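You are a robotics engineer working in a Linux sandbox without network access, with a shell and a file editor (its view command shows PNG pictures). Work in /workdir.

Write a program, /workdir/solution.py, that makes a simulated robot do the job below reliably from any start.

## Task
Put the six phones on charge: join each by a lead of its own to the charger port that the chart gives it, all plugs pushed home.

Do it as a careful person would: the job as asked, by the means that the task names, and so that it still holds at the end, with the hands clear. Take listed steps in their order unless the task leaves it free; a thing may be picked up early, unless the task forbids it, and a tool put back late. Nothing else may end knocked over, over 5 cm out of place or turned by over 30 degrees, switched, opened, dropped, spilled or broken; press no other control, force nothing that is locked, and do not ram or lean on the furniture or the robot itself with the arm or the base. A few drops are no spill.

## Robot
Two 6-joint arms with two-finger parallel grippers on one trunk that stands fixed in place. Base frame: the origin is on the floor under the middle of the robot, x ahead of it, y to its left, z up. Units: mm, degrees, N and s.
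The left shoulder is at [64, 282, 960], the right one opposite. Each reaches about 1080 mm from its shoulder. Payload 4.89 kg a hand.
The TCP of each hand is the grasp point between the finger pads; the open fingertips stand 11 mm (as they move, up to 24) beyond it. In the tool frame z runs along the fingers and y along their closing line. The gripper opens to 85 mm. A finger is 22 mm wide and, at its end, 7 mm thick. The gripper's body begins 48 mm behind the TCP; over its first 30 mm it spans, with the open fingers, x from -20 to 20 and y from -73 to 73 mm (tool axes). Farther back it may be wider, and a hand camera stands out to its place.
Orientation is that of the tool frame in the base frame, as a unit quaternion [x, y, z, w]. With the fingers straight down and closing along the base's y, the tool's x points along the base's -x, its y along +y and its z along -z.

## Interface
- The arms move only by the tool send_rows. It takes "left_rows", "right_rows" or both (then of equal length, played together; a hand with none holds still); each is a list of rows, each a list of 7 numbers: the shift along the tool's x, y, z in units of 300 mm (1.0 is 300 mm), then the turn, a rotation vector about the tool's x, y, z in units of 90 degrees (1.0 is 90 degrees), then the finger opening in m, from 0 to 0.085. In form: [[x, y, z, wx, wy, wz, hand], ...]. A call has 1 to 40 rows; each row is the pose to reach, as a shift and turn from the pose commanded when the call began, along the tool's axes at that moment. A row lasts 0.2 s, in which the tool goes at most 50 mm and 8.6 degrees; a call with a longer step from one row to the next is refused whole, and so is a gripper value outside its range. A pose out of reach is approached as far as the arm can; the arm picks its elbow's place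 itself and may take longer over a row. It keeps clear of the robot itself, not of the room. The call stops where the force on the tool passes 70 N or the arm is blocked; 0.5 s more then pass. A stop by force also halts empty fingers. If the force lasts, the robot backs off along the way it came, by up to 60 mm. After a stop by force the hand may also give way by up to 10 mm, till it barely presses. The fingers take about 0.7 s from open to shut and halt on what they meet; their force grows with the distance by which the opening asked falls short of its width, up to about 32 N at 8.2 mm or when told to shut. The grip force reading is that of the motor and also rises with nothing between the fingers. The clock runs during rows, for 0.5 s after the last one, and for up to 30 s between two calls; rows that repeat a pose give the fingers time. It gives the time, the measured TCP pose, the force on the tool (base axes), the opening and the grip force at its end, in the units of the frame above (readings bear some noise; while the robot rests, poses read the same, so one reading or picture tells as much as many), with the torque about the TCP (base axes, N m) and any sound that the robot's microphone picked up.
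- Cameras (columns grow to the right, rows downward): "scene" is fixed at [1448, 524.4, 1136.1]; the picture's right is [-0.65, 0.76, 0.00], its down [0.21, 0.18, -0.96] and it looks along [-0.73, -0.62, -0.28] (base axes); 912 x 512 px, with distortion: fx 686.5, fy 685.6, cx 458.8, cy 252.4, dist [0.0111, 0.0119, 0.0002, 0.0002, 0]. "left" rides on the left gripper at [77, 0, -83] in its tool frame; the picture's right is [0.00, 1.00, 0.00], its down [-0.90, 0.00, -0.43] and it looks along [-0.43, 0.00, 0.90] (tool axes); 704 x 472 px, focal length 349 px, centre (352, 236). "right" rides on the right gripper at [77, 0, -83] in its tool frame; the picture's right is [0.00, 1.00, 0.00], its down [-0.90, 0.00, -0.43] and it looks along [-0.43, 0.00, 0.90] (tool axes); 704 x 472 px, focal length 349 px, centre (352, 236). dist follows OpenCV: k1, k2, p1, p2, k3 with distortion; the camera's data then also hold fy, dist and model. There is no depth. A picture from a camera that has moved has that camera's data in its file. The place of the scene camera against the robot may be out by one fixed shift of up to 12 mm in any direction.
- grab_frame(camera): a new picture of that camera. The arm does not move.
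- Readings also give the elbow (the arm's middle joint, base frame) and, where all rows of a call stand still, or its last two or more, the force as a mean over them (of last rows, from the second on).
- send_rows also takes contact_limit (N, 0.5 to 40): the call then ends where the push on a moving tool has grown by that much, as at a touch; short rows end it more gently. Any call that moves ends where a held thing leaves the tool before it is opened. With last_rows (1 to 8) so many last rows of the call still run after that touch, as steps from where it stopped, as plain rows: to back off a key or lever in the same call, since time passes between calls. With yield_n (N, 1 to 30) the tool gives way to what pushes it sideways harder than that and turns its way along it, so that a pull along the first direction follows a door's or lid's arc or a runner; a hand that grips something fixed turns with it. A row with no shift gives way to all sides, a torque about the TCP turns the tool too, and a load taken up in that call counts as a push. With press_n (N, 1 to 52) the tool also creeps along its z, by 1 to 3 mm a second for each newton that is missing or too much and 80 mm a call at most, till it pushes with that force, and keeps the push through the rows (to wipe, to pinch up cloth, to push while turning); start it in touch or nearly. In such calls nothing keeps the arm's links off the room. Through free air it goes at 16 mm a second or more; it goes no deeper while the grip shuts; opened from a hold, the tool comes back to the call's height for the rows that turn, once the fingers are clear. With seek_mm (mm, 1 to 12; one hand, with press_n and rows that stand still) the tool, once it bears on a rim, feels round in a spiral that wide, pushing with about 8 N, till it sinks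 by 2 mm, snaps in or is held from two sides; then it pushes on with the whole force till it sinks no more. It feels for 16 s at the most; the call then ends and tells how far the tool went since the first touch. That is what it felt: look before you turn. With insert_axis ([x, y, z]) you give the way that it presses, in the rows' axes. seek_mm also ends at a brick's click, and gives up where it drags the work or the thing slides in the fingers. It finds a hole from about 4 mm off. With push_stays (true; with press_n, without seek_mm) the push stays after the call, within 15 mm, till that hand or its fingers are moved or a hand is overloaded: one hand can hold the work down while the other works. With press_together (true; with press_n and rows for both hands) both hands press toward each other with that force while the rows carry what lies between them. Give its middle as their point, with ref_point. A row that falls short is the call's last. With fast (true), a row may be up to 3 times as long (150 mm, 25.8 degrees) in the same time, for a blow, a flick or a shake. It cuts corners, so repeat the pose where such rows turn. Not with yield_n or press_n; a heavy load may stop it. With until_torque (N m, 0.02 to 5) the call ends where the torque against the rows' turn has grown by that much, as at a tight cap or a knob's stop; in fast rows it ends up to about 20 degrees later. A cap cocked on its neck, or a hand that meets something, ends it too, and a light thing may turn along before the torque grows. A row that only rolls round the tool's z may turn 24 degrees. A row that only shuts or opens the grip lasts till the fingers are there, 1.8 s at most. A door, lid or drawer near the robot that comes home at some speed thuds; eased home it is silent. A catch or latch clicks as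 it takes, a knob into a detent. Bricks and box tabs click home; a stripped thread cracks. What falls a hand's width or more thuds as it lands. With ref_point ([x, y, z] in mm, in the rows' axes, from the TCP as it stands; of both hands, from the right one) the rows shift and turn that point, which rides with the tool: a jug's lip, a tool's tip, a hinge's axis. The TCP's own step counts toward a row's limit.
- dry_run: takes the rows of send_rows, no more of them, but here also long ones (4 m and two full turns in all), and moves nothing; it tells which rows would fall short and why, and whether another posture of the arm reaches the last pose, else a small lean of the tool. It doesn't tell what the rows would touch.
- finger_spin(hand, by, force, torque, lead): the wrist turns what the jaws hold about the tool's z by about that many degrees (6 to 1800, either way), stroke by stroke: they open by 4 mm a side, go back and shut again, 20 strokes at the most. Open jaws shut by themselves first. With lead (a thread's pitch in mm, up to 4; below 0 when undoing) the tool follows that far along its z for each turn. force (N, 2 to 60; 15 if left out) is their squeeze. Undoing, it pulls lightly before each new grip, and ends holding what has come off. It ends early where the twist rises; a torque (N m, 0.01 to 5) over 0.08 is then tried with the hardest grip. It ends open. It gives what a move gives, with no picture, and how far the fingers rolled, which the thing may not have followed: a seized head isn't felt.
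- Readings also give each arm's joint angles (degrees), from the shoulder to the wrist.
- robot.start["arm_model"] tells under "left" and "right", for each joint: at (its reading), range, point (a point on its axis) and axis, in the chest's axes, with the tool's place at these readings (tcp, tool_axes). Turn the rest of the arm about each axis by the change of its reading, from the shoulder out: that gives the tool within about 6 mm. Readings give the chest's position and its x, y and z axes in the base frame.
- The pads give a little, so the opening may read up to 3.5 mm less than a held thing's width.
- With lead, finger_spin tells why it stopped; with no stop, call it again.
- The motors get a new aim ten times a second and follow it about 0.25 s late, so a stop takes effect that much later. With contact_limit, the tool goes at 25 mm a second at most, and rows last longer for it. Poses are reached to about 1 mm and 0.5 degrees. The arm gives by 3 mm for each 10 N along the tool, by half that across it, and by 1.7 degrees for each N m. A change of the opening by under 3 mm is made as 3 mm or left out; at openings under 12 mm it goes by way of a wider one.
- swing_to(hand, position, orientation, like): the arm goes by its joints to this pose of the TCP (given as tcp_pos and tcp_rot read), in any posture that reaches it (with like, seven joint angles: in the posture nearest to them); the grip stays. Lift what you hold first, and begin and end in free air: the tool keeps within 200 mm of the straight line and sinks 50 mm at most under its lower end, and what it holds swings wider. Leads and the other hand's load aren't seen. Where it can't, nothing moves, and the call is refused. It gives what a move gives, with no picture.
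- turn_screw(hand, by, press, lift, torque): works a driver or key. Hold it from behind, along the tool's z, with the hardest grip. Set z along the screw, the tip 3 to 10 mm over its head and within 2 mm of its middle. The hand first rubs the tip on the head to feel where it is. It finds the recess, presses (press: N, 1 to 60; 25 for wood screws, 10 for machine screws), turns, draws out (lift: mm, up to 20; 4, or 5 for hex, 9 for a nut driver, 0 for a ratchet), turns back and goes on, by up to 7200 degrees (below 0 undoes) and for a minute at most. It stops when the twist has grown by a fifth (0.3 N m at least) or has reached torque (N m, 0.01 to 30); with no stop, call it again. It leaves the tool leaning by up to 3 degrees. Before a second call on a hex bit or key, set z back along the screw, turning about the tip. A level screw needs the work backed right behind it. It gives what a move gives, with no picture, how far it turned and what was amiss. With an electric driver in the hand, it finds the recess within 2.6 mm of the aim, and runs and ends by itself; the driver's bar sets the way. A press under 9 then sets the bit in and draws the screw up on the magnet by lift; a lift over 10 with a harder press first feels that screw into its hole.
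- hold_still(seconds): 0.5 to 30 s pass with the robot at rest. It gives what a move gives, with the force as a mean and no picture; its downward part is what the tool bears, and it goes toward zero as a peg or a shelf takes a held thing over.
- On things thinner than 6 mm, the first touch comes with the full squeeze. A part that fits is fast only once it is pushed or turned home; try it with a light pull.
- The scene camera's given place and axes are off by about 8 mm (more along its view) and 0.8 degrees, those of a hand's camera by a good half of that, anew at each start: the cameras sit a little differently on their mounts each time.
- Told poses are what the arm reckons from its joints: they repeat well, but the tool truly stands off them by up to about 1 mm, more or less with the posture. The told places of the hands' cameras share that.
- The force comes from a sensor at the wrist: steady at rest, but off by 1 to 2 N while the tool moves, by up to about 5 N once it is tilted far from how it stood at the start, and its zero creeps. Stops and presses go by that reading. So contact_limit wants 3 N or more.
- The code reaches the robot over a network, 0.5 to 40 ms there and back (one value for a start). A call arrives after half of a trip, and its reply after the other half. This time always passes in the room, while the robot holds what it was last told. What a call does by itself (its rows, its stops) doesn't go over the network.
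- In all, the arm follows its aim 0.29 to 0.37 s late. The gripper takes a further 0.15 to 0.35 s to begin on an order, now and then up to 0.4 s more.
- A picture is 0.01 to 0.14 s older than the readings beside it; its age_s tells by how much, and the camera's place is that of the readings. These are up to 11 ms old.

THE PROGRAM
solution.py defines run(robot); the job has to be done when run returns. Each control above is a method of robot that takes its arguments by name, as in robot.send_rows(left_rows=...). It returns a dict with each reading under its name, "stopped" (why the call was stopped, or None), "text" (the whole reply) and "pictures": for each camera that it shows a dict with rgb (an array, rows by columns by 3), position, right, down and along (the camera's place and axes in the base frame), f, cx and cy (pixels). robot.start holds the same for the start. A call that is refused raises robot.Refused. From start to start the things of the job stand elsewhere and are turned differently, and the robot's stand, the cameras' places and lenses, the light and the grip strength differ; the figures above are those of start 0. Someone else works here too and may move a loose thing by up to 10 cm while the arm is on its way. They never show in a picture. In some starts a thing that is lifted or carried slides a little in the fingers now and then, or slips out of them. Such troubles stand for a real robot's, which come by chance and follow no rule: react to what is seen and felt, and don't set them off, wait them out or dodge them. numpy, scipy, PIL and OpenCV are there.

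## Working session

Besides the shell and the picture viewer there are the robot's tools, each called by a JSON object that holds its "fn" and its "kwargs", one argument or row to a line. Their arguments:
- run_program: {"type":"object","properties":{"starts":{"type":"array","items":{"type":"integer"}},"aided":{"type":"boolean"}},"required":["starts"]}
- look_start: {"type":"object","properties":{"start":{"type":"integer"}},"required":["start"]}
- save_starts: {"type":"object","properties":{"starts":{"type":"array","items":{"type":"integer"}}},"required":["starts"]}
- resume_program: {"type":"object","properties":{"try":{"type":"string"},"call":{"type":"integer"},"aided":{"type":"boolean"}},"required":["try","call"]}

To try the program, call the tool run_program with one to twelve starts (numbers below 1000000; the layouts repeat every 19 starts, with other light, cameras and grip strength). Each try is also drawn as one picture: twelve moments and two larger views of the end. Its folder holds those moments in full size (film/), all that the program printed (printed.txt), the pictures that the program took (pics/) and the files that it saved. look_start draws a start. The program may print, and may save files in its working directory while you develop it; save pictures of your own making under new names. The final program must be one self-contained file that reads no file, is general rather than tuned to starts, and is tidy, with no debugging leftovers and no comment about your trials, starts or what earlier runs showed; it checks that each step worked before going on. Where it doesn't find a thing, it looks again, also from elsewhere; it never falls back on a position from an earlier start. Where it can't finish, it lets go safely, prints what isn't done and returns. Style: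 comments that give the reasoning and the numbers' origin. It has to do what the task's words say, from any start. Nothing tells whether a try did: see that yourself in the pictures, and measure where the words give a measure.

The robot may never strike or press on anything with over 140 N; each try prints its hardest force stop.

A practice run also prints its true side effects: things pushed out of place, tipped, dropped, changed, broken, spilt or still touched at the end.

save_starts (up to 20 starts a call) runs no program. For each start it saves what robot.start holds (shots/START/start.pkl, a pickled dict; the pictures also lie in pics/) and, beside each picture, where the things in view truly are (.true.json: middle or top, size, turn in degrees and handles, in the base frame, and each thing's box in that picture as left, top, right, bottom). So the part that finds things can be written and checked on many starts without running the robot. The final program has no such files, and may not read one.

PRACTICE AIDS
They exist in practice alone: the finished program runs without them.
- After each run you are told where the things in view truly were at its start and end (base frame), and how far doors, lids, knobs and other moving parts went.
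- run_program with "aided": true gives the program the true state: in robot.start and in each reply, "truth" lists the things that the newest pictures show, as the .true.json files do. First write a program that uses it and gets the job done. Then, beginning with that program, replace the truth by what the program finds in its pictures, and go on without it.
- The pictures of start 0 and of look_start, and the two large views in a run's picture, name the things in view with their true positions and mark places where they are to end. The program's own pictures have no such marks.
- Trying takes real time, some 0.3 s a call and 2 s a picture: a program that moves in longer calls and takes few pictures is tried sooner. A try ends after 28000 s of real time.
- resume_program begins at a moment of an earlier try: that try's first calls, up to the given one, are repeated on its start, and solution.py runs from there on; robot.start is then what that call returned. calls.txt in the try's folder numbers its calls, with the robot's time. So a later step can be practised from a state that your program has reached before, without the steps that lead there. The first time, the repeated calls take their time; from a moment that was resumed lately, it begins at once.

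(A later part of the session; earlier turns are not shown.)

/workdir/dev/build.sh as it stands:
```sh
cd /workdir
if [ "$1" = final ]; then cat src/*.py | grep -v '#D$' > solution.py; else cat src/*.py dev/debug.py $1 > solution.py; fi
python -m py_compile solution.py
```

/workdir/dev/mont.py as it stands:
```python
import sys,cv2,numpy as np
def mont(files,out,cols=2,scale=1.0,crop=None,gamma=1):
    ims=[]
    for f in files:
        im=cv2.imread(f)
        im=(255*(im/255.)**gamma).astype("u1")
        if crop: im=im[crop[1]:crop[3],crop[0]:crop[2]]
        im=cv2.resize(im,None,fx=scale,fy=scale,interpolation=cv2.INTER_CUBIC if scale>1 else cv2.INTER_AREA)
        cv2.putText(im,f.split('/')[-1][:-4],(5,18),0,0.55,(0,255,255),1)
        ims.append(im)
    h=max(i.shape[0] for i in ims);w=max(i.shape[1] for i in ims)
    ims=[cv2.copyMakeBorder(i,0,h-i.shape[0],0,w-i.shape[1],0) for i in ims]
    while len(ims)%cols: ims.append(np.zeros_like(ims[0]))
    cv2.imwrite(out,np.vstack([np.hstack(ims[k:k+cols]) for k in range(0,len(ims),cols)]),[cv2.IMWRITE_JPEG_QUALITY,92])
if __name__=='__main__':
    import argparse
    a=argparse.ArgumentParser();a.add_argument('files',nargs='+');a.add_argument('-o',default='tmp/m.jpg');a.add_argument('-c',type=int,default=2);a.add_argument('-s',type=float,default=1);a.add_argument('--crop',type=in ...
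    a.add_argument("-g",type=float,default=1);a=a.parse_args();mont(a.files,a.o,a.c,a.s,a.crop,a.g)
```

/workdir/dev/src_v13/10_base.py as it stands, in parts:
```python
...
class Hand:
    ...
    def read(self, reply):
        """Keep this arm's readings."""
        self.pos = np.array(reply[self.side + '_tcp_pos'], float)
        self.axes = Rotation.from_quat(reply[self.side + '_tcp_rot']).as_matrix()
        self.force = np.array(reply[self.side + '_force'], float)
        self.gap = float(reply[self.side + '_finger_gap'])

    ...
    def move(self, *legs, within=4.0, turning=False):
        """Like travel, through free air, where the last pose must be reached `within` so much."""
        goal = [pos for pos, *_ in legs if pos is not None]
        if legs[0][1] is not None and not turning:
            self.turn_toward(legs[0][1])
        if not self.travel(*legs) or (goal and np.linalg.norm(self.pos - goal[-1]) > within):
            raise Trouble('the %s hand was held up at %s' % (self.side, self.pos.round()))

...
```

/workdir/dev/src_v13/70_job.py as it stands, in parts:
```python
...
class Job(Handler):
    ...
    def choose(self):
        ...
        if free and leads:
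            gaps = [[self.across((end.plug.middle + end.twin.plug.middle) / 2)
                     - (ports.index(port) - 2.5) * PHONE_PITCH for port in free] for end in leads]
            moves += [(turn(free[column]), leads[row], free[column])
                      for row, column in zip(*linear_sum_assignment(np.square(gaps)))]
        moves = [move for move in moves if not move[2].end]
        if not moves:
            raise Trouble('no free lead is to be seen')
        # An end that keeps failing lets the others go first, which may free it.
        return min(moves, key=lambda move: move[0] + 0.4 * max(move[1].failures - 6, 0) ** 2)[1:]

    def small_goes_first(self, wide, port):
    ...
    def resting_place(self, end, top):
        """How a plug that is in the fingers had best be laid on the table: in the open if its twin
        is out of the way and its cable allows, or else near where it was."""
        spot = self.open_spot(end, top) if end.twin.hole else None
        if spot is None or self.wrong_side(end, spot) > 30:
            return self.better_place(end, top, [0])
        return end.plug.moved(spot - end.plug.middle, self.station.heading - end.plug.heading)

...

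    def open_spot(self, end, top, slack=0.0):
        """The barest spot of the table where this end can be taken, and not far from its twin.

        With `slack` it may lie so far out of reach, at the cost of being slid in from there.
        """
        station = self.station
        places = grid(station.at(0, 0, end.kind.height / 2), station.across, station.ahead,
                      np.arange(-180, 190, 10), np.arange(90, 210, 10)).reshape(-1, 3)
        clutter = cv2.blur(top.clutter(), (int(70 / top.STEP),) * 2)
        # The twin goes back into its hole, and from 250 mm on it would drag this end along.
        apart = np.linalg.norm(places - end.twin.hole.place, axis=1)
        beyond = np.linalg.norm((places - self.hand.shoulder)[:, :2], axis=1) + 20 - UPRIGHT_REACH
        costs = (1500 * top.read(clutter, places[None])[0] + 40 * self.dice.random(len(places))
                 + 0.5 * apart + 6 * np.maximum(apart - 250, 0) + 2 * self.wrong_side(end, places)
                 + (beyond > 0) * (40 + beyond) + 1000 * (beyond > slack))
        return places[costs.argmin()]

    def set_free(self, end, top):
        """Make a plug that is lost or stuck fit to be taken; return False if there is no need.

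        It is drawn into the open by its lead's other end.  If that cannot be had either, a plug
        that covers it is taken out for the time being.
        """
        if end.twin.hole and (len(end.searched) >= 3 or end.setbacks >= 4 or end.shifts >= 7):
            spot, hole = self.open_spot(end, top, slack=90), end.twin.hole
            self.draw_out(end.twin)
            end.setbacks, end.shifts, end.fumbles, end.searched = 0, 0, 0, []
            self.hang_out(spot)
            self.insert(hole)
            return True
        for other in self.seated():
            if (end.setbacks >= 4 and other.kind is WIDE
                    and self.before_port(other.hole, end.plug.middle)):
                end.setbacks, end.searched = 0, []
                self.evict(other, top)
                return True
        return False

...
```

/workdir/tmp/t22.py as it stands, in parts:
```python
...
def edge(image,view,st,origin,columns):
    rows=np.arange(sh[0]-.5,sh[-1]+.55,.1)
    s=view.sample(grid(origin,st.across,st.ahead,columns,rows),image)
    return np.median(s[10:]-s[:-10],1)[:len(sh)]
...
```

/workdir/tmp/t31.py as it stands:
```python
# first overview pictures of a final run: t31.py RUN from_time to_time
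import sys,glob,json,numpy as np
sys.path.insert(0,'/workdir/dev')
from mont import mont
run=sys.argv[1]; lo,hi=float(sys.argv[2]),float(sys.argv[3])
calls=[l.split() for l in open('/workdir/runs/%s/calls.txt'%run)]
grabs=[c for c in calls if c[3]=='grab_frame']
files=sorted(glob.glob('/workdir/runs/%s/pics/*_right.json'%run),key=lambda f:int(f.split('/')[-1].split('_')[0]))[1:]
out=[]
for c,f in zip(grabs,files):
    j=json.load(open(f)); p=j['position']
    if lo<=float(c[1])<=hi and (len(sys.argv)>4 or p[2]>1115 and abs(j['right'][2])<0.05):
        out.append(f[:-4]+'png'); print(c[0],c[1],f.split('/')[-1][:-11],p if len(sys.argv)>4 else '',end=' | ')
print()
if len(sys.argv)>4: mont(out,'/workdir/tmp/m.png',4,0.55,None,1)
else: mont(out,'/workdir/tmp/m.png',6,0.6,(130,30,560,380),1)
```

```bash
cd /workdir; python - <<'E'
p='/workdir/src/70_job.py'
s=open(p).read()
def sub(a,b):
    global s
    assert s.count(a)==1,a
    s=s.replace(a,b)
sub('''        # An end that keeps failing lets the others go first, which may free it.
        return min(moves, key=lambda move: move[0] + 0.4 * max(move[1].failures - 6, 0) ** 2)[1:]
''','''
        def delay(end):
            """An end that keeps failing lets the others go first, which may free it.  One whose
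            twin is in holds out longer, as `set_free` works best while few loops stand about."""
            return 0.4 * max(end.failures - (18 if end.twin.hole else 6), 0) ** 2

        return min(moves, key=lambda move: move[0] + delay(move[1]))[1:]
''')
sub('''        is out of the way and its cable allows, or else near where it was."""
        spot = self.open_spot(end, top) if end.twin.hole else None
''','''        is out of the way and its cable allows, or else near where it was."""
        # Farther out, the cable would bend sharply right behind the plug and turn it on its edge.
        spot = self.open_spot(end, top, farthest=100) if end.twin.hole else None
''')
sub('''    def open_spot(self, end, top, slack=0.0):
        """The barest spot of the table where this end can be taken, and not far from its twin.

        With `slack` it may lie so far out of reach, at the cost of being slid in from there.
        """''','''    def open_spot(self, end, top, farthest, slack=0.0):
        """The barest spot of the table where this end can be taken, and not far from its twin.

        It lies at most `farthest` before the charger.  With `slack` it may lie so far out of
        reach, at the cost of being slid in from there.
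        """''')
sub("np.arange(-180, 190, 10), np.arange(90, 210, 10)).reshape(-1, 3)","np.arange(-180, 190, 10), np.arange(90, farthest + 1, 10)).reshape(-1, 3)")
sub("self.open_spot(end, top, slack=90), end.twin.hole","self.open_spot(end, top, farthest=200, slack=90), end.twin.hole")
open(p,'w').write(s)
E
grep -n "open_spot" src/*.py; cat dev/debug.py; cat dev/resume.txt 2>/dev/null
```

```text
src/70_job.py:352:        spot = self.open_spot(end, top, farthest=100) if end.twin.hole else None
src/70_job.py:363:    def open_spot(self, end, top, farthest, slack=0.0):
src/70_job.py:388:            spot, hole = self.open_spot(end, top, farthest=200, slack=90), end.twin.hole


class Counting:
    def __init__(self, robot): self.r, self.n, self.start, self.Refused = robot, 0, robot.start, robot.Refused
    def __getattr__(self, name):
        def call(**kw):
            self.n += 1
            return getattr(self.r, name)(**kw)
        return call
def P2(p): return p and (p.kind.name, p.front, p.heading, p.white, p.score, p.tilt)
def P1(t): return t and Plug(WIDE if t[0] == 'wide' else SMALL, *t[1:])
def dump(job):
    st, H, E = job.station, job.holes, job.ends
    pickle.dump(dict(n=job.robot.n, mount=job.mount, station=(st.origin, st.heading, st.cast), chart=job.chart.__dict__,
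        holes=[(h.name, h.kind.name, h.place, H.index(h.partner)) for h in H], contrasts=[h.contrast for h in H],
        ends=[(P2(e.plug), e.white, E.index(e.twin), (H.index(e.hole), H.index(e.goal)) if e.hole else None, {k: v for k, v in e.__dict__.items() if k in ('failures', 'shifts', 'fumbles', 'setbacks', 'searched', 'eye')}) for e in E],
        extra={k: v for k, v in job.__dict__.items() if k in ('bias', 'troubles')}), open('state_%03d.pkl' % job.robot.n, 'wb'))
def restore(job, path):
    D = pickle.load(open(path, 'rb')); job.mount[:] = D['mount']; job.station = Station(*D['station'][:2]); job.station.cast = D['station'][2]
    job.chart = Chart.__new__(Chart); job.chart.__dict__ = D['chart']; job.__dict__.update(D['extra'])
    H = job.holes = [Hole(name, WIDE if kind == 'wide' else SMALL, place) for name, kind, place, _ in D['holes']]
    for h, d, c in zip(H, D['holes'], D.get('contrasts', [0.3] * 12)): h.partner, h.contrast = H[d[3]], c
    E = job.ends = [End(P1(d[0]), np.array([785, 100, 1110.])) for d in D['ends']]
    for e, d in zip(E, D['ends']):
        e.white, e.twin = d[1], E[d[2]]
        if isinstance(d[4], dict): e.__dict__.update(d[4])
        if d[3] is not None: e.hole, e.goal = (H[d[3]],) * 2 if isinstance(d[3], int) else (H[d[3][0]], H[d[3][1]]); e.hole.end = e
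    job.robot.n = D['n']; job.survey = lambda: None
def peek(job, tag=''):
    job.picture(); hand, hold = job.hand, job.hold
    if hold:
        c = hand.pos + hand.axes @ hold.front + (hold.kind.length - hold.kind.tip_length) / 2 * job.station.ahead
        for t in job.truth:
            if t['name'].startswith(hold.kind.name) and np.linalg.norm(t['centre'] - c) < 14: log('   in hand', tag, t['centre'] - c, (t['yaw'] - 90) % 360, t['tilt'], t['foot_top_z'])
def truths(job, c): return [t for T in job.all_truth for t in T if 'plug' in t['name'] and np.linalg.norm(t['centre'] - c) < 6][-1:]
Job.truths = truths
class Abort(Exception): pass
_step, _picture, _recover = Job.step, Surveyor.picture, Job.recover
def step(self, *a):
    dump(self); log('-- state', self.robot.n); self.n_steps = getattr(self, 'n_steps', 0) + 1
    if self.n_steps > MAX_STEPS: self.picture(); raise Abort
    return _step(self, *a)
def recover(self):
    self.n_troubles = getattr(self, 'n_troubles', 0) + 1
    if self.n_troubles > MAX_TROUBLES: self.picture(); raise Abort
    return _recover(self)
def picture(self):
    view = _picture(self)
    self.all_truth = getattr(self, 'all_truth', [])[-7:] + [self.truth]
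    if self.truth: pickle.dump((self.robot.n, self.truth), open('truth.pkl', 'ab'))
    return view
Job.step, Job.recover, Job.peek, Surveyor.picture = step, recover, peek, picture
MAX_TROUBLES, MAX_STEPS = 18, 60
def begin(robot):
    LOG[0] = open('log.txt', 'w', buffering=1)
    resumed = robot.start['clock'] > 0
    if 'arm_model' not in robot.start: robot.start['arm_model'] = {s: dict(point=[[60, y, 0]]) for s, y in (('left', 420), ('right', -420))}
    job = Job(Counting(robot))
    if resumed: restore(job, '/workdir/' + open('/workdir/dev/resume.txt').read().strip())
    return job
def run(robot):
    job = begin(robot)
    for stage in (job.work, job.withdraw):
        try: stage()
        except FAILURES as trouble: print('Stopped:', trouble)
        except Abort: print('ABORT')
    job.picture()
    print('Not done:', job.shortcomings(), 'troubles', job.troubles, job.hand.pops)
runs/044_start322/state_255.pkl
```

```bash
cd /workdir; sh dev/build.sh
```

```text
(no output)
```

{"fn": "run_program", "kwargs": {
  "starts": [3029,3031,3026,426],
  "aided": true
}}

```text
start 3029: the program ran to its end; ended at 1685 s after 856 calls; force stops 0; side effects: none; picture: runs/050_start3029/film.png
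truly, at the start (base frame, mm): white charging lead middle [1009.0, 63.0, 742.0]; wide white plug middle [1014.0, -49.0, 744.0], turned 173.0 degrees; small white plug middle [976.0, -44.0, 743.0], turned 173.0 degrees; black charging lead middle [867.0, 116.0, 743.0]; wide black plug middle [934.0, 25.0, 744.0], turned -155.0 degrees; small black plug middle [900.0, 8.0, 744.0], turned -152.0 degrees; white charging lead middle [880.0, 108.0, 744.0]; wide white plug middle [836.0, 6.0, 744.0], turned 154.0 degrees; small white plug middle [804.0, 25.0, 743.0], turned 146.0 degrees; black charging lead middle [775.0, 91.0, 742.0]; wide black plug middle [785.0, -25.0, 744.0], turned -176.0 degrees; small black plug middle [765.0, -13.0, 743.0], turned -172.0 degrees; white charging lead middle [716.0, 96.0, 743.0]; wide white plug middle [709.0, -16.0, 744.0], turned 170.0 degrees; small white plug middle [673.0, -9.0, 743.0], turned 164.0 degrees; black charging lead middle [668.0, 109.0, 742.0]
truly, at the end (base frame, mm): white charging lead middle [866.0, -11.0, 764.0]; wide white plug middle [915.0, -71.0, 766.0], turned 180.0 degrees; small white plug middle [912.0, -118.0, 809.0], turned 180.0 degrees; black charging lead middle [925.0, -15.0, 769.0]; wide black plug middle [819.0, -70.0, 765.0], turned 180.0 degrees; small black plug middle [990.0, -118.0, 809.0], turned -180.0 degrees; white charging lead middle [794.0, -14.0, 759.0]; wide white plug middle [867.0, -70.0, 766.0], turned 180.0 degrees; small white plug middle [755.0, -118.0, 809.0], turned -180.0 degrees; black charging lead middle [778.0, -27.0, 763.0]; wide black plug middle [771.0, -70.0, 766.0], turned 180.0 degrees; small black plug middle [833.0, -118.0, 808.0], turned 180.0 degrees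; white charging lead middle [648.0, 0.0, 767.0]; wide white plug middle [675.0, -71.0, 766.0], turned 180.0 degrees; small white plug middle [677.0, -118.0, 809.0], turned -180.0 degrees; black charging lead middle [639.0, 5.0, 768.0]
Not done: [] troubles 7 []

start 3031: the program ran to its end; ended at 856 s after 448 calls; force stops 0; side effects: none; picture: runs/050_start3031/film.png
truly, at the start (base frame, mm): white charging lead middle [993.0, 88.0, 742.0]; wide white plug middle [1015.0, -23.0, 744.0], turned -178.0 degrees; small white plug middle [977.0, -24.0, 743.0], turned -178.0 degrees; black charging lead middle [880.0, 69.0, 742.0]; wide black plug middle [927.0, -34.0, 744.0], turned -165.0 degrees; small black plug middle [890.0, -43.0, 743.0], turned -165.0 degrees; white charging lead middle [818.0, 110.0, 742.0]; wide white plug middle [845.0, 0.0, 744.0], turned -176.0 degrees; small white plug middle [807.0, -2.0, 743.0], turned -176.0 degrees; black charging lead middle [741.0, 76.0, 743.0]; wide black plug middle [775.0, -32.0, 744.0], turned -172.0 degrees; small black plug middle [737.0, -36.0, 743.0], turned -174.0 degrees; white charging lead middle [701.0, 139.0, 742.0]; wide white plug middle [706.0, 30.0, 744.0], turned 170.0 degrees; small white plug middle [673.0, 27.0, 743.0], turned 172.0 degrees; black charging lead middle [596.0, 26.0, 742.0]
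truly, at the end (base frame, mm): white charging lead middle [879.0, -1.0, 769.0]; wide white plug middle [915.0, -70.0, 766.0], turned 180.0 degrees; small white plug middle [912.0, -118.0, 809.0], turned 179.0 degrees; black charging lead middle [898.0, -25.0, 777.0]; wide black plug middle [819.0, -71.0, 766.0], turned 180.0 degrees; small black plug middle [990.0, -118.0, 809.0], turned -180.0 degrees; white charging lead middle [798.0, -7.0, 763.0]; wide white plug middle [867.0, -70.0, 766.0], turned -180.0 degrees; small white plug middle [757.0, -118.0, 809.0], turned 179.0 degrees; black charging lead middle [781.0, -1.0, 767.0]; wide black plug middle [771.0, -71.0, 766.0], turned 180.0 degrees; small black plug middle [833.0, -118.0, 809.0], turned -180.0 degrees; white charging lead middle [691.0, -1.0, 768.0]; wide white plug middle [675.0, -71.0, 766.0], turned 180.0 degrees; small white plug middle [677.0, -118.0, 809.0], turned -180.0 degrees; black charging lead middle [644.0, 6.0, 769.0]
Not done: [] troubles 0 []

start 3026: the program ran to its end; ended at 711 s after 365 calls; force stops 0; side effects: none; picture: runs/050_start3026/film.png
truly, at the start (base frame, mm): white charging lead middle [947.0, 153.0, 742.0]; wide white plug middle [958.0, 41.0, 744.0], turned 176.0 degrees; small white plug middle [920.0, 44.0, 743.0], turned 176.0 degrees; black charging lead middle [876.0, 76.0, 746.0]; wide black plug middle [937.0, -16.0, 744.0], turned -156.0 degrees; small black plug middle [903.0, -31.0, 743.0], turned -156.0 degrees; white charging lead middle [869.0, 92.0, 742.0]; wide white plug middle [863.0, -20.0, 744.0], turned 167.0 degrees; small white plug middle [826.0, -12.0, 743.0], turned 167.0 degrees; black charging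 lead middle [742.0, 102.0, 743.0]; wide black plug middle [777.0, -10.0, 744.0], turned -167.0 degrees; small black plug middle [739.0, -4.0, 743.0], turned -168.0 degrees; white charging lead middle [690.0, 122.0, 742.0]; wide white plug middle [691.0, 19.0, 744.0], turned 164.0 degrees; small white plug middle [657.0, 6.0, 743.0], turned 172.0 degrees; black charging lead middle [607.0, 77.0, 742.0]
truly, at the end (base frame, mm): white charging lead middle [895.0, 3.0, 764.0]; wide white plug middle [915.0, -71.0, 766.0], turned 180.0 degrees; small white plug middle [912.0, -118.0, 809.0], turned 179.0 degrees; black charging lead middle [905.0, -25.0, 773.0]; wide black plug middle [819.0, -71.0, 766.0], turned 180.0 degrees; small black plug middle [990.0, -118.0, 809.0], turned -180.0 degrees; white charging lead middle [796.0, -7.0, 763.0]; wide white plug middle [867.0, -71.0, 766.0], turned -180.0 degrees; small white plug middle [757.0, -118.0, 809.0], turned 179.0 degrees; black charging lead middle [758.0, -20.0, 766.0]; wide black plug middle [771.0, -71.0, 766.0], turned 180.0 degrees; small black plug middle [833.0, -118.0, 809.0], turned -180.0 degrees; white charging lead middle [693.0, -49.0, 765.0]; wide white plug middle [675.0, -71.0, 766.0], turned -180.0 degrees; small white plug middle [678.0, -118.0, 809.0], turned -180.0 degrees; black charging lead middle [640.0, 5.0, 767.0]
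Not done: [] troubles 0 []

start 426: the program ran to its end; ended at 1400 s after 717 calls; force stops 0; side effects: none; picture: runs/050_start426/film.png
truly, at the start (base frame, mm): white charging lead middle [1009.0, 63.0, 742.0]; wide white plug middle [1014.0, -49.0, 744.0], turned 173.0 degrees; small white plug middle [976.0, -44.0, 743.0], turned 173.0 degrees; black charging lead middle [867.0, 116.0, 743.0]; wide black plug middle [934.0, 25.0, 744.0], turned -155.0 degrees; small black plug middle [900.0, 8.0, 744.0], turned -152.0 degrees; white charging lead middle [880.0, 108.0, 744.0]; wide white plug middle [836.0, 6.0, 744.0], turned 154.0 degrees; small white plug middle [804.0, 25.0, 743.0], turned 146.0 degrees; black charging lead middle [775.0, 91.0, 742.0]; wide black plug middle [785.0, -25.0, 744.0], turned -176.0 degrees; small black plug middle [765.0, -13.0, 743.0], turned -172.0 degrees; white charging lead middle [716.0, 96.0, 743.0]; wide white plug middle [709.0, -16.0, 744.0], turned 170.0 degrees; small white plug middle [673.0, -9.0, 743.0], turned 164.0 degrees; black charging lead middle [668.0, 109.0, 742.0]
truly, at the end (base frame, mm): white charging lead middle [862.0, -15.0, 767.0]; wide white plug middle [915.0, -71.0, 766.0], turned -180.0 degrees; small white plug middle [912.0, -118.0, 809.0], turned 180.0 degrees; black charging lead middle [919.0, -6.0, 773.0]; wide black plug middle [819.0, -70.0, 766.0], turned 180.0 degrees; small black plug middle [990.0, -118.0, 809.0], turned -180.0 degrees; white charging lead middle [800.0, -7.0, 761.0]; wide white plug middle [867.0, -70.0, 766.0], turned 180.0 degrees; small white plug middle [757.0, -118.0, 809.0], turned 179.0 degrees; black charging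 lead middle [782.0, -6.0, 765.0]; wide black plug middle [771.0, -71.0, 766.0], turned 180.0 degrees; small black plug middle [833.0, -118.0, 809.0], turned -180.0 degrees; white charging lead middle [648.0, 0.0, 767.0]; wide white plug middle [675.0, -71.0, 766.0], turned 180.0 degrees; small white plug middle [677.0, -118.0, 809.0], turned 180.0 degrees; black charging lead middle [639.0, 5.0, 767.0]
Not done: [] troubles 8 []
```

```bash
cd /workdir; for r in 050_start3029 050_start426; do echo == $r; grep -v "^    r\|picture\|single\|overlay\|^overview\|  try\|in hand\|socket\|  way\|^inspect\|stands out\|pressed\|^hold\|^insert\|   truth\|  other\|lying" runs/$r/log.txt | sed -n '9,150p' | tr '\n' ';' | sed 's/-- state/\n--/g' | cut -c1-330; done
```

```text
== 050_start3029
felt 0.31666666666660603;inks [33.1 14.1];pitches [('port 1', [10, 15]), ('port 2', [0, 5, 10, 15]), ('port 3', [0, 5, 10, 15]), ('port 4', [0, 5, 10, 15]), ('port 5', [0, 5, 10, 15]), ('port 6', [0, 5, 10, 15]), ('phone 1 from the robot', [0, 5, 10, 15]), ('phone 2 from the robot', [0, 5, 10]), ('phone 3 from the robot', [0, 5,
-- 21;adopt [ww(838,10,64 q0.78), ww(709,-12,79 q0.77), wb(625,8,65 q0.76), wb(784,-21,93 q0.76), wb(933,30,116 q0.74), ww(1016,-44,84 q0.74)] [sw(806,28,56 q0.79), sw(673,-5,73 q0.78), sw(978,-40,84 q0.74), sb(764,-9,98 q0.74), sb(898,12,118 q0.73), sb(595,29,57 q0.73)] [[35.2 20.8 21.1  0.   0.   0. ]; [22.2 35.5 19.8  0.   0.
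-- 40;===== sw(790,20,90 q0.72) for phone 3 from the robot;close sw(790,20,90 q0.73);  hemmed;shift sw(790,20,90 q0.73) to sw(805,18,90 q0.73);slide sw(790,20,90 q0.73) [15.  -1.5] 0 near 0 hand 0 0 0;
-- 51;===== sw(796,7,86 q0.74) for phone 3 from the robot;close sw(797,7,87 q0.77);take sw(797,7,87 q0.77) -5 10 0;  rock 0 0 depth 2.6 False;  rock 4 0 depth 12.3 True;SEATED phone 3 from the robot (-3, 0) off [ 0.2 -3.4  0.6] F [1.4 2.8 3.7];
-- 79;===== sb(899,17,137 q0.60) for phone 6 from the robot;close sb(899,16,137 q0.63);  hemmed;shift sb(899,16,137 q0.63) to sb(900,-2,105 q0.63);slide sb(899,16,137 q0.63) [  1.7 -18.2] -32 near 0 hand 0 0 9;
-- 94;===== sb(900,-2,105 q0.63) for phone 6 from the robot;close sb(900,8,132 q0.58);  hemmed;shift sb(900,8,132 q0.58) to sb(900,-12,105 q0.58);slide sb(900,8,132 q0.58) [  0.5 -19.4] -27 near 0 hand 0 0 9;
-- 109;===== sb(900,-3,125 q0.64) for phone 6 from the robot;close sb(899,-3,125 q0.67);take sb(899,-3,125 q0.67) 0 0 6;level 40 0 0 1.7;TROUBLE the small plug has slid back between the fingers;put down sb(900,-22,105 q0.67);
-- 169;===== sb(902,-16,133 q0.63) for phone 6 from the robot;close sb(902,-17,132 q0.65);shift sb(902,-17,132 q0.65) to sb(900,-32,105 q0.65);slide sb(902,-17,132 q0.65) [ -1.5 -15.1] -27 near 0 hand 0 0 6;
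-- 184;===== sb(904,-22,134 q0.70) for phone 6 from the robot;close sb(903,-22,134 q0.73);shift sb(903,-22,134 q0.73) to sb(875,-17,105 q0.73);slide sb(903,-22,134 q0.73) [-27.4   4.9] -29 near 0 hand 0 -15 6;
-- 199;===== sb(903,-22,135 q0.63) for phone 6 from the robot;close sb(902,-22,135 q0.65);shift sb(902,-22,135 q0.65) to sb(865,-12,105 q0.65);slide sb(902,-22,135 q0.65) [-36.4  10.1] -30 near 0 hand 0 -30 6;
-- 214;===== sb(896,-19,142 q0.63) for phone 6 from the robot;close sb(896,-20,142 q0.63);shift sb(896,-20,142 q0.63) to sb(850,-7,105 q0.63);slide sb(896,-20,142 q0.63) [-45.7  12.8] -37 near 0 hand 0 0 6;
-- 229;===== sb(850,-7,105 q0.63) for phone 6 from the robot;close sb(886,-13,150 q0.53 z743.5 t5.5);take sb(886,-13,150 q0.53 z743.5 t5.5) 20 -5 2;TROUBLE a cable holds the fingers off the small plug;
-- 245;===== sb(886,-13,150 q0.53 z743.5 t5.5) for phone 6 from the robot;close sb(887,-15,156 q0.57);take sb(887,-15,156 q0.57) 0 0 0;TROUBLE a cable holds the fingers off the small plug;
-- 261;===== wb(915,-10,151 q0.69) for port 3;close wb(915,-10,151 q0.68);  hemmed;shift wb(915,-10,151 q0.68) to wb(905,3,105 q0.68);slide wb(915,-10,151 q0.68) [-9.5 13. ] -46 near 0 hand 0 -15 9;
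-- 276;===== wb(909,-3,147 q0.71) for port 3;close wb(908,-3,146 q0.73);take wb(908,-3,146 q0.73) 0 -5 4;level 25 -5 0 0.6;SEATED port 3 (0, 0) off [-0.4  0.6  0.3] F [ 0.   1.1 -0.2];
-- 306;===== sb(907,-33,155 q0.73) for phone 6 from the robot;close sb(906,-33,155 q0.77);shift sb(906,-33,155 q0.77) to sb(880,18,105 q0.77);slide sb(906,-33,155 q0.77) [-25.3  51.4] -50 near 0 hand 0 -15 9;
-- 322;===== sb(888,10,161 q0.73) for phone 6 from the robot;hang [825.3  92.2 742.4] [ 815.5   37.5 1192.1] True;SEATED port 3 (0, 0) off [-0.3 -0.2  0.3] F [-0.2  0.9 -0.2];
-- 345;===== sb(818,59,146 q0.61) for phone 6 from the robot;close sb(819,59,145 q0.59);take sb(819,59,145 q0.59) 0 0 0;TROUBLE the fingers closed to 0.0 mm on the small plug;
-- 364;===== sb(785,64,140 q0.59) for phone 6 from the robot;close sb(784,65,140 q0.61);  hemmed;shift sb(784,65,140 q0.61) to sb(795,78,105 q0.61);slide sb(784,65,140 q0.61) [10.9 13.6] -35 near 0 hand 0 -15 6;
-- 379;===== sb(788,67,145 q0.60) for phone 6 from the robot;close sb(788,67,145 q0.63);  hemmed;shift sb(788,67,145 q0.63) to sb(800,78,105 q0.63);slide sb(788,67,145 q0.63) [12.6 11.1] -40 near 0 hand 0 0 -3;
-- 394;===== sb(802,70,132 q0.62) for phone 6 from the robot;close sb(801,69,130 q0.63);take sb(801,69,130 q0.63) 0 0 0;TROUBLE something lies beside the small plug;
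-- 409;===== sb(801,69,130 q0.60) for phone 6 from the robot;close sb(801,69,129 q0.62);take sb(801,69,129 q0.62) 0 0 0;TROUBLE something lies beside the small plug;
-- 424;===== sb(801,68,129 q0.61) for phone 6 from the robot;close sb(800,68,129 q0.63);shift sb(800,68,129 q0.63) to sb(815,73,105 q0.63);slide sb(800,68,129 q0.63) [14.8  5.3] -24 near 0 hand 0 0 -3;
-- 439;===== sb(809,71,122 q0.74) for phone 6 from the robot;close sb(810,70,122 q0.75);take sb(810,70,122 q0.75) 0 0 0;SEATED phone 4 from the robot (0, 0) off [-0.9  0.4 -0.2] F [0.1 1.1 0.1];
-- 465;shift ww(1017,-44,86 q0.70) to ww(950,-37,86 q0.70);shift sw(978,-40,84 q0.75) to sw(925,-32,84 q0.75);close sw(978,-40,84 q0.76);slide sw(978,-40,84 q0.76) [-52.2   8.2] 1 near 0 hand 0 0 24;
-- 480;shift ww(1017,-43,86 q0.71) to ww(955,-37,86 q0.71);close ww(1015,-44,83 q0.75);
== 050_start426
felt 0.10833333333312112;inks [37.1 14.2];pitches [('port 1', [10, 15]), ('port 2', [0, 5, 10, 15]), ('port 3', [0, 5, 10, 15]), ('port 4', [0, 5, 10, 15]), ('port 5', [0, 5, 10, 15]), ('port 6', [0, 5, 10, 15]), ('phone 1 from the robot', [0, 5, 10, 15]), ('phone 2 from the robot', [0, 5, 10]), ('phone 3 from the robot', [0, 5,
-- 21;adopt [ww(838,10,64 q0.82), ww(709,-12,79 q0.81), wb(624,8,65 q0.78), wb(784,-21,94 q0.76), wb(933,30,116 q0.75), ww(1016,-45,84 q0.75)] [sw(805,28,56 q0.83), sw(673,-5,74 q0.80), sb(898,11,118 q0.77), sb(595,29,57 q0.76), sb(763,-9,97 q0.75), sw(978,-40,84 q0.75)] [[35.2 20.8  0.   0.   0.  21.1]; [22.2 35.3  0.   0.   0.
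-- 40;===== sw(790,19,90 q0.74) for phone 3 from the robot;close sw(790,19,91 q0.73);  hemmed;shift sw(790,19,91 q0.73) to sw(805,18,91 q0.73);slide sw(790,19,91 q0.73) [15.2 -0.8] 0 near 0 hand 0 0 0;
-- 51;===== sw(796,7,87 q0.79) for phone 3 from the robot;close sw(797,8,87 q0.77);  hemmed;shift sw(797,8,87 q0.77) to sw(810,-2,87 q0.77);slide sw(797,8,87 q0.77) [13.6 -9.6] 0 near 0 hand 0 0 0;
-- 62;===== sw(808,-6,90 q0.82) for phone 3 from the robot;close sw(808,-6,89 q0.79);take sw(808,-6,89 q0.79) -15 5 0;SEATED phone 3 from the robot (0, 0) off [ 0.2  1.9 -0.2] F [ 1.  -1.2  0.4];
-- 81;===== sb(899,18,136 q0.63) for phone 6 from the robot;close sb(899,18,136 q0.62);  hemmed;shift sb(899,18,136 q0.62) to sb(900,3,105 q0.62);slide sb(899,18,136 q0.62) [  1.5 -15.3] -31 near 0 hand 0 0 9;
-- 92;===== sb(897,11,131 q0.62) for phone 6 from the robot;close sb(898,10,131 q0.57 z743.3 t4.6);  hemmed;shift sb(898,10,131 q0.57 z743.3 t4.6) to sb(900,-7,105 q0.57);slide sb(898,10,131 q0.57 z743.3 t4.6) [  2.6 -17.5] -26 near 0 hand 0 0 9;
-- 107;===== sb(898,0,125 q0.58) for phone 6 from the robot;close sb(898,-0,124 q0.56);take sb(898,-0,124 q0.56) 0 0 6;level 40 0 0 1.5;  rock 0 0 depth 9.7 False;  rock 4 0 depth 9.3 False;  rock 0 4 depth 9.4 False;  rock 0 -4 depth 9.5 False;  rock 8 0 depth 9.4 False;  rock -4 0 depth 9.4 False;  rock -8 0 depth 8.7 False;  
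-- 165;===== sb(829,-114,124 q0.56) for phone 6 from the robot;close sb(811,-61,123 q0.26 z778.2 t0.0);TROUBLE the small plug is not where it was seen;
-- 176;===== sb(829,-114,124 q0.56) for phone 6 from the robot;close sb(810,-60,121 q0.26 z780.7 t-7.9);TROUBLE the small plug is not where it was seen;
-- 187;===== wb(901,3,148 q0.76) for port 3;close wb(899,3,147 q0.76);take wb(899,3,147 q0.76) 0 0 6;level 25 0 0 -4.6;level 25 0 0 6.3;SEATED port 3 (0, 0) off [-0.2  0.9  0.4] F [0.3 0.9 2.4];
-- 253;===== sb(831,-59,109 q0.64) for phone 6 from the robot;close sb(832,-60,108 q0.56);shift sb(831,-59,108 q0.65) to sb(835,-17,105 q0.65);TROUBLE the small plug at [831. -59. 742.] is out of reach;
-- 264;===== sb(831,-59,109 q0.63) for phone 6 from the robot;hang [675.5  52.5 742.4] [ 665.    -3.  1192.1] True;SEATED port 3 (0, 0) off [-0.3  0.  -0.2] F [-0.6  0.   0.9];
-- 287;===== sb(672,49,41 q0.72) for phone 6 from the robot;close sb(673,49,42 q0.67 z743.6 t6.3);take sb(673,49,42 q0.67 z743.6 t6.3) 0 0 0;level 40 0 0 1.6;SEATED phone 4 from the robot (0, 0) off [-0.5  0.5  0.1] F [-0.9  0.   0.3];
-- 312;shift ww(1016,-45,84 q0.74) to ww(950,-38,84 q0.74);shift sw(978,-40,84 q0.74) to sw(925,-32,84 q0.74);close sw(978,-41,84 q0.76);slide sw(978,-41,84 q0.76) [-52.8   8.9] -1 near 0 hand 0 0 24;
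-- 323;shift ww(1016,-44,84 q0.74) to ww(960,-43,84 q0.74);close ww(1015,-44,84 q0.76);slide ww(1015,-44,84 q0.76) [-55.1   1.8] 1 near 0 hand 0 15 30;
-- 334;===== sw(927,-31,70 q0.77) for phone 5 from the robot;close sw(926,-31,70 q0.78);take sw(926,-31,70 q0.78) 0 10 2;SEATED phone 5 from the robot (0, 0) off [-0.5  0.8  0.1] F [-0.8  3.4  0.7];
-- 353;===== ww(969,-58,119 q0.76) for port 1;close ww(969,-58,118 q0.73);shift ww(969,-58,118 q0.73) to ww(925,-42,105 q0.73);slide ww(969,-58,118 q0.73) [-43.4  15.2] -13 near 0 hand 0 -30 18;
-- 364;===== ww(952,-61,121 q0.76) for port 1;close ww(951,-60,120 q0.71);shift ww(951,-60,120 q0.71) to ww(920,-42,105 q0.71);slide ww(951,-60,120 q0.71) [-31.  18.] -15 near 0 hand 0 -30 12;
-- 375;===== ww(947,-60,121 q0.74) for port 1;close ww(947,-60,120 q0.68);shift ww(947,-60,120 q0.68) to ww(910,-32,105 q0.68);slide ww(947,-60,120 q0.68) [-37.   28.1] -15 near 0 hand 0 -30 12;
-- 386;===== ww(946,-56,126 q0.77) for port 1;close ww(946,-55,125 q0.73);take ww(946,-55,125 q0.73) -10 -20 10;TROUBLE the fingers closed to 0.0 mm on the wide plug;
-- 399;===== ww(970,-50,144 q0.80) for port 1;close ww(969,-50,144 q0.78);shift ww(969,-50,144 q0.78) to ww(910,-42,105 q0.78);slide ww(969,-50,144 q0.78) [-59.    7.2] -39 near 0 hand 0 -45 18;
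-- 411;===== ww(933,-56,123 q0.74) for port 1;close ww(932,-57,122 q0.71);take ww(932,-57,122 q0.71) -20 -5 8;TROUBLE the fingers closed to 0.0 mm on the wide plug;
-- 428;===== ww(941,-56,114 q0.70) for port 1;close ww(941,-56,113 q0.68);take ww(941,-56,113 q0.68) -20 10 6;TROUBLE the fingers closed to 0.0 mm on the wide plug;
-- 448;===== ww(959,-71,143 q0.76) for port 1;close ww(959,-70,143 q0.72);shift ww(959,-70,143 q0.72) to ww(910,-42,105 q0.72);slide ww(959,-70,143 q0.72) [-48.5  27.9] -39 near 0 hand 8 -60 18;
```

```bash
cd /workdir; python tmp/t31.py 050_start3029 20 1250 | cut -c1-900
```

```text
23 33.5 028  | 42 70.6 052  | 53 96.2 067  | 81 145.5 101  | 96 180.3 120  | 111 215.4 137  | 171 323.6 204  | 186 358.9 221  | 201 394.1 238  | 216 430.9 254  | 231 469.8 271  | 247 505.2 288  | 263 540.2 305  | 278 576.2 321  | 308 629.9 353  | 324 666.0 370  | 347 726.9 394  | 366 760.1 414  | 381 792.1 430  | 396 824.0 445  | 411 850.7 461  | 426 878.7 477  | 441 910.7 492  | 467 955.5 519  | 482 990.9 535  | 498 1028.5 552  | 521 1069.5 575  | 536 1105.2 591  | 551 1142.1 607  | 566 1176.1 622  | 593 1228.0 650  | 
```

View /workdir/tmp/m.png

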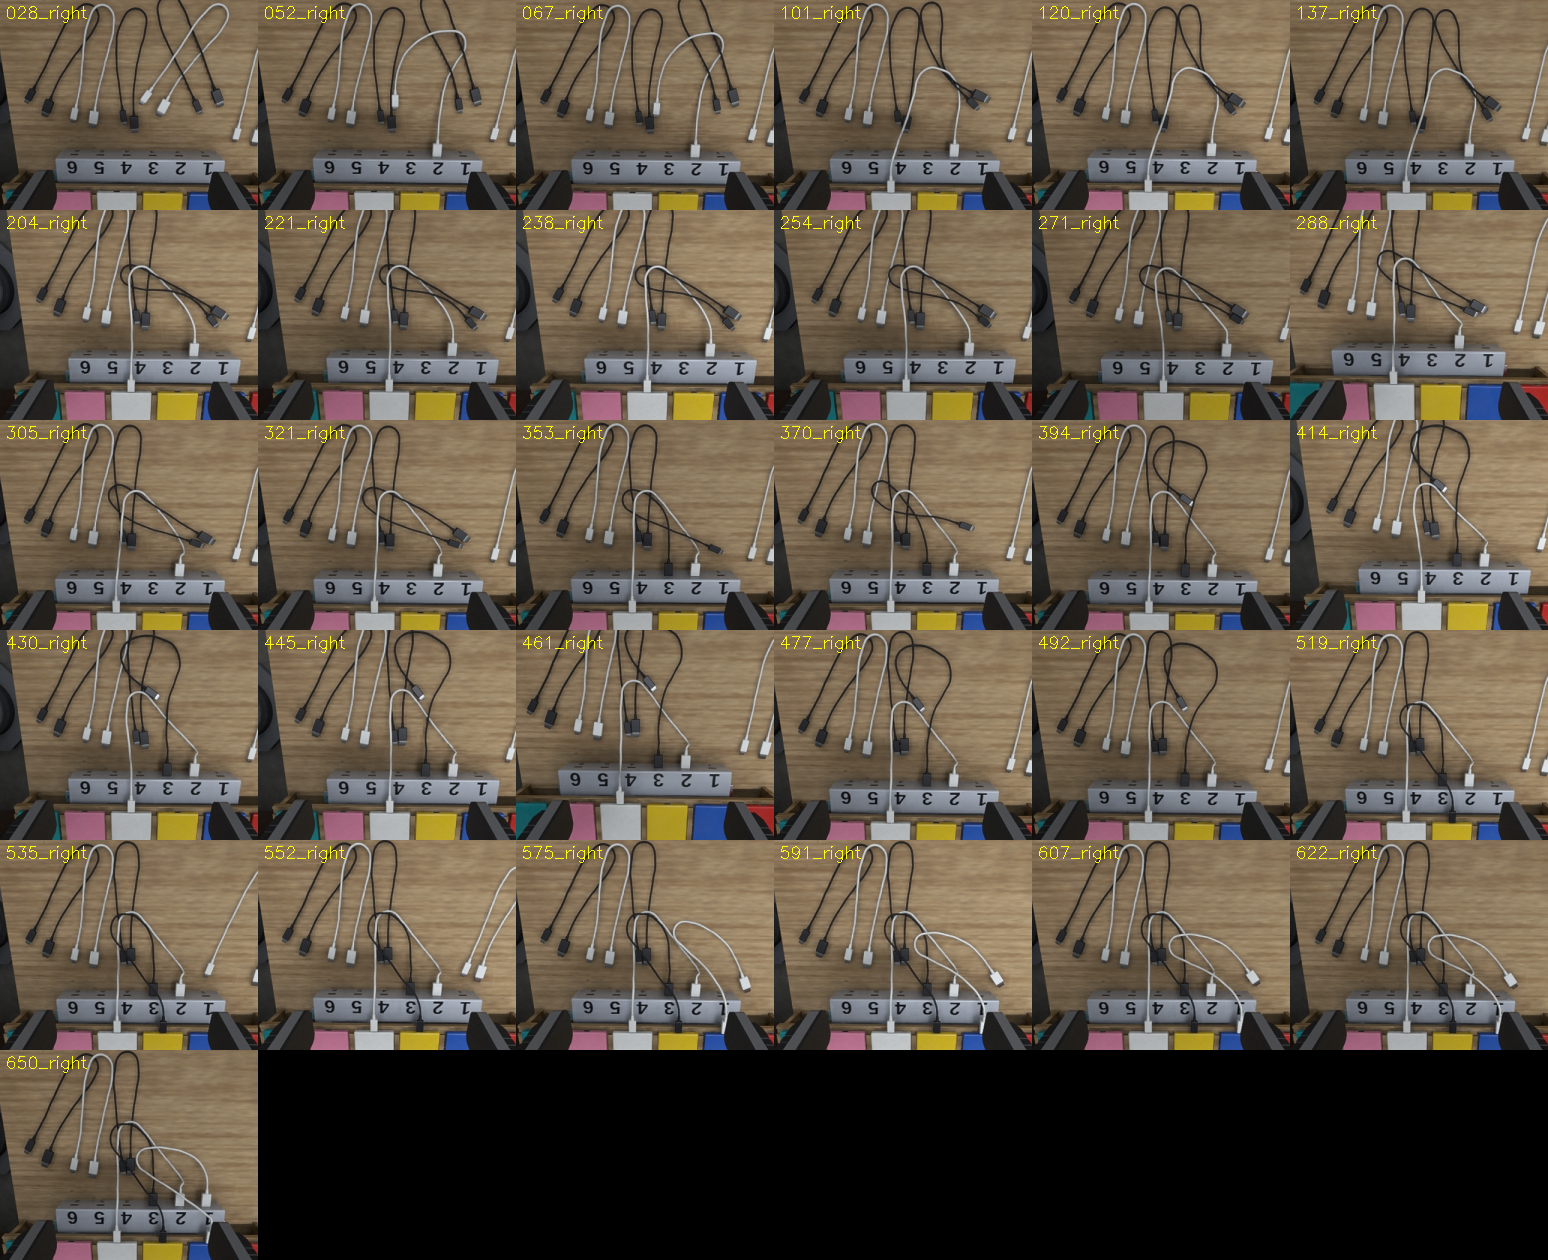

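```bash
cd /workdir; for r in 050_start3029 050_start426 048_start407 048_start388 041_start236; do echo == $r; awk '/^take sb\((89|90)/{c++} c==1' runs/$r/log.txt | awk '/TROUBLE|SEATED/{print; exit} {print}' | grep -v "^    r\|picture" | tr '\n' ';' | cut -c1-1300; echo; grep -B6 -m1 "^take sb(\(89\|90\)" runs/$r/log.txt | grep truth; done; awk '/^take sb\((89|90)/{c++} c==1' runs/050_start3029/log.txt | head -24 | cut -c1-150
```

```text
== 050_start3029
take sb(899,-3,125 q0.67) 0 0 6;hold [-13.5   0.   23.4] 12.3;   in hand before level [ 0.1 10.2  1.2] 90.0 88 [799.0, 808.0];level 40 0 0 1.7;insert phone 4 from the robot [ 834.3 -112.2  829.6] 0.041066565475522676 [-0.  3.  0.];   in hand  [-0.4  9.5  0.5] 90.0 90 [805.0, 812.0];  try 0 0 depth 8.8 False;  try -3 0 depth 8.8 False;  try 1 0 depth 8.8 False;  try -1 0 depth 8.5 False;  try 0 1 depth 8.8 False;  try 0 -1 depth 8.5 False;  try 1 1 depth 8.7 False;  try -1 1 depth 8.6 False;  try 1 -1 depth 8.6 False;  try -1 -1 depth 8.6 False;   in hand failed [-0.  10.1  0.7] 90.0 90 [805.0, 812.0];TROUBLE the small plug has slid back between the fingers;

   truth small black plug [ 0.7 -0.7  1.6] 125.0 tilt 4
== 050_start426
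take sb(898,-0,124 q0.56) 0 0 6;hold [-14.    0.   23.2] 12.5;   in hand before level [-0.  13.5  2.1] 91.0 84 [799.0, 809.0];level 40 0 0 1.5;insert phone 4 from the robot [ 834.1 -112.3  829.7] -0.38717815737311667 [0. 3. 0.];   in hand  [ 0.1 13.5  1.5] 90.0 87 [805.0, 813.0];  try 0 0 depth 9.5 False;  try -3 0 depth 9.5 False;  try 1 0 depth 9.4 False;  try -1 0 depth 9.4 False;  try 0 1 depth 9.4 False;  try 0 -1 depth 5.0 False;  try 0 0 depth 9.4 False;  rock 0 0 depth 9.7 False;  rock 4 0 depth 9.3 False;  rock 0 4 depth 9.4 False;  rock 0 -4 depth 9.5 False;  rock 8 0 depth 9.4 False;  rock -4 0 depth 9.4 False;  rock -8 0 depth 8.7 False;  rock 0 0 depth 9.4 False;  farther back;TROUBLE the fingers are 0.0 mm apart with the small plug;

   truth small black plug [-0.  -0.1  1.6] 124.0 tilt 4
== 048_start407
take sb(899,-4,126 q0.63) 0 0 6;hold [-14.1  -0.   23.2] 11.9;   in hand before level [-0.1 13.9  1.4] 91.0 86 [799.0, 808.0];level 40 0 0 1.5;insert phone 4 from the robot [ 834.3 -113.   829.8] -0.5174264874210273 [0. 3. 0.];   in hand  [-0.  13.2  1.2] 90.0 90 [805.0, 812.0];  try 0 0 depth 9.0 False;  try -3 0 depth 9.0 False;  try 1 0 depth 9.2 False;  try -1 0 depth 8.8 False;  try 0 1 depth 9.0 False;  try 0 -1 depth 9.1 False;  try 1 1 depth 9.1 False;  try -1 1 depth 8.9 False;  try 1 -1 depth 9.0 False;  try -1 -1 depth 8.9 False;   in hand failed [ 0.  13.7  0.4] 90.0 89 [804.0, 811.0];TROUBLE the small plug has slid back between the fingers;

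   truth small black plug [-0.5  0.6  1.6] 126.0 tilt 4
== 048_start388
take sb(894,3,125 q0.57 z743.8 t4.9) 0 0 6;hold [-13.9   0.   22.4] 12.4;level 40 0 0 0.7;insert phone 4 from the robot [ 833.8 -111.7  830.3] -0.18244063117882092 [0. 3. 0.];  try 0 0 depth 10.2 False;  try -3 0 depth 10.3 False;  try 1 0 depth 10.2 False;  try -1 0 depth 10.3 False;  try 0 1 depth 10.3 False;  try 0 -1 depth 10.0 False;  try 1 1 depth 10.4 False;  try -1 1 depth 10.3 False;  try 1 -1 depth 10.1 False;  try -1 -1 depth 10.1 False;TROUBLE the small plug has slid back between the fingers;

   truth small black plug [ 0.1 -0.4  0.4] 125.0 tilt 5
== 041_start236
take sb(900,-6,122 q0.62) 0 0 6;hold [-13.8  -0.   23.4] 12.5;   in hand before level [-0.5 12.2  0.7] 90.0 88 [800.0, 808.0];level 40 0 0 1.7;insert phone 4 from the robot [ 832.6 -112.2  830. ] 0.694123623790257 [0. 3. 0.];   in hand  [ 0.1 12.7  0.4] 90.0 90 [806.0, 812.0];  try 0 0 depth 9.5 False;  try -3 0 depth 9.6 False;  try 1 0 depth 9.5 False;  try -1 0 depth 9.6 False;  try 0 1 depth 9.7 False;  try 0 -1 depth 9.6 False;  try 1 1 depth 9.5 False;  try -1 1 depth 9.8 False;  try 1 -1 depth 9.5 False;  try -1 -1 depth 9.7 False;   in hand failed [ 0.3 12.4  0.9] 90.0 90 [804.0, 811.0];TROUBLE the small plug has slid back between the fingers;

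   truth small black plug [1.4 2.7 1.3] 121.0 tilt 4
take sb(899,-3,125 q0.67) 0 0 6
    r 8 aim [904.1 -20.2 808.2] at [904.1 -19.6 808.2] F [-0.5  0.4  0.2] gap 0.0 t 233.3  
    r 10 aim [907.1 -18.1 773.4] at [906.9 -17.6 773.3] F [-0.2  0.2  0.4] gap 0.0 t 236.0  
    r 1 aim [907.  -17.9 773.4] at [906.9 -17.6 773.3] F [-0.2  0.2  0.3] gap 19.9 t 237.5  
    r 4 aim [907.1 -18.1 766.4] at [906.5 -17.4 766.2] F [-0.4  0.2  0. ] gap 19.9 t 238.9  
    r 6 aim [895.5  -1.7 766.3] at [895.8  -2.  766.8] F [-0.1  0.1 -0.1] gap 19.9 t 240.8  
    r 1 aim [895.6  -1.8 765. ] at [895.7  -2.2 765.6] F [0.1 0.2 0.6] gap 19.9 t 241.7  
    r 1 aim [895.6  -1.9 765.2] at [895.7  -2.2 765.6] F [ 0.2 -0.3 -0.2] gap 12.3 t 243.0  
hold [-13.5   0.   23.4] 12.3
    r 6 aim [887.7  -2.2 855.7] at [888.   -1.8 855.6] F [-0.3  0.4 -0.5] gap 12.0 t 247.5  
    r 9 aim [835.3 -88.2 825.8] at [834.9 -88.4 825.1] F [-0.4  0.2  0.1] gap 12.0 t 249.9  
  picture 129
   in hand before level [ 0.1 10.2  1.2] 90.0 88 [799.0, 808.0]
    r 13 aim [835.2 -88.3 825.6] at [836.  -87.7 808.1] F [-4.6 -1.5 29.8] gap 12.0 t 253.3  
level 40 0 0 1.7
    r 8 aim [835.3 -88.2 855.7] at [834.9 -88.4 851.6] F [-0.2  0.3 -0.7] gap 12.0 t 255.5  
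insert phone 4 from the robot [ 834.3 -112.2  829.6] 0.041066565475522676 [-0.  3.  0.]
    r 3 aim [834.3 -98.7 849.6] at [833.9 -98.4 849.8] F [-0.2  0.6 -0.1] gap 12.0 t 256.8  
    r 8 aim [ 834.3 -101.7  829.6] at [ 834.4 -101.7  830.1] F [-0.3  0.4 -0.4] gap 12.0 t 259.1  
  picture 134
   in hand  [-0.4  9.5  0.5] 90.0 90 [805.0, 812.0]
    r 10 aim [ 834.4 -101.7  829.8] at [ 834.3 -114.9  830.5] F [ 1.7 22.2 -1.7] gap 12.0 t 261.8  
  try 0 0 depth 8.8 False
    r 5 aim [ 834.3 -101.7  830.5] at [ 834.7 -100.6  829.9] F [-0.5 -0.1 -0.2] gap 12.0 t 263.5  
```

```bash
cd /workdir; sh dev/build.sh final; awk 'length>100' solution.py | wc -l; grep -n "log(\|#D\|truth\|open(" solution.py | grep -v "np.log"; wc -l solution.py; cp solution.py tmp/final_v14.py; rm -rf dev/src_v14; cp -r src dev/src_v14; diff tmp/final_v13.py solution.py
```

```text
0
2378 solution.py
2116,2117c2116,2122
<         # An end that keeps failing lets the others go first, which may free it.
<         return min(moves, key=lambda move: move[0] + 0.4 * max(move[1].failures - 6, 0) ** 2)[1:]
---
> 
>         def delay(end):
>             """An end that keeps failing lets the others go first, which may free it.  One whose
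>             twin is in holds out longer, as `set_free` works best while few loops stand about."""
>             return 0.4 * max(end.failures - (18 if end.twin.hole else 6), 0) ** 2
> 
>         return min(moves, key=lambda move: move[0] + delay(move[1]))[1:]
2194c2199,2200
<         spot = self.open_spot(end, top) if end.twin.hole else None
---
>         # Farther out, the cable would bend sharply right behind the plug and turn it on its edge.
>         spot = self.open_spot(end, top, farthest=100) if end.twin.hole else None
2204c2210
<     def open_spot(self, end, top, slack=0.0):
---
>     def open_spot(self, end, top, farthest, slack=0.0):
2207c2213,2214
<         With `slack` it may lie so far out of reach, at the cost of being slid in from there.
---
>         It lies at most `farthest` before the charger.  With `slack` it may lie so far out of
>         reach, at the cost of being slid in from there.
2211c2218
<                       np.arange(-180, 190, 10), np.arange(90, 210, 10)).reshape(-1, 3)
---
>                       np.arange(-180, 190, 10), np.arange(90, farthest + 1, 10)).reshape(-1, 3)
2228c2235
<             spot, hole = self.open_spot(end, top, slack=90), end.twin.hole
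---
>             spot, hole = self.open_spot(end, top, farthest=200, slack=90), end.twin.hole
```

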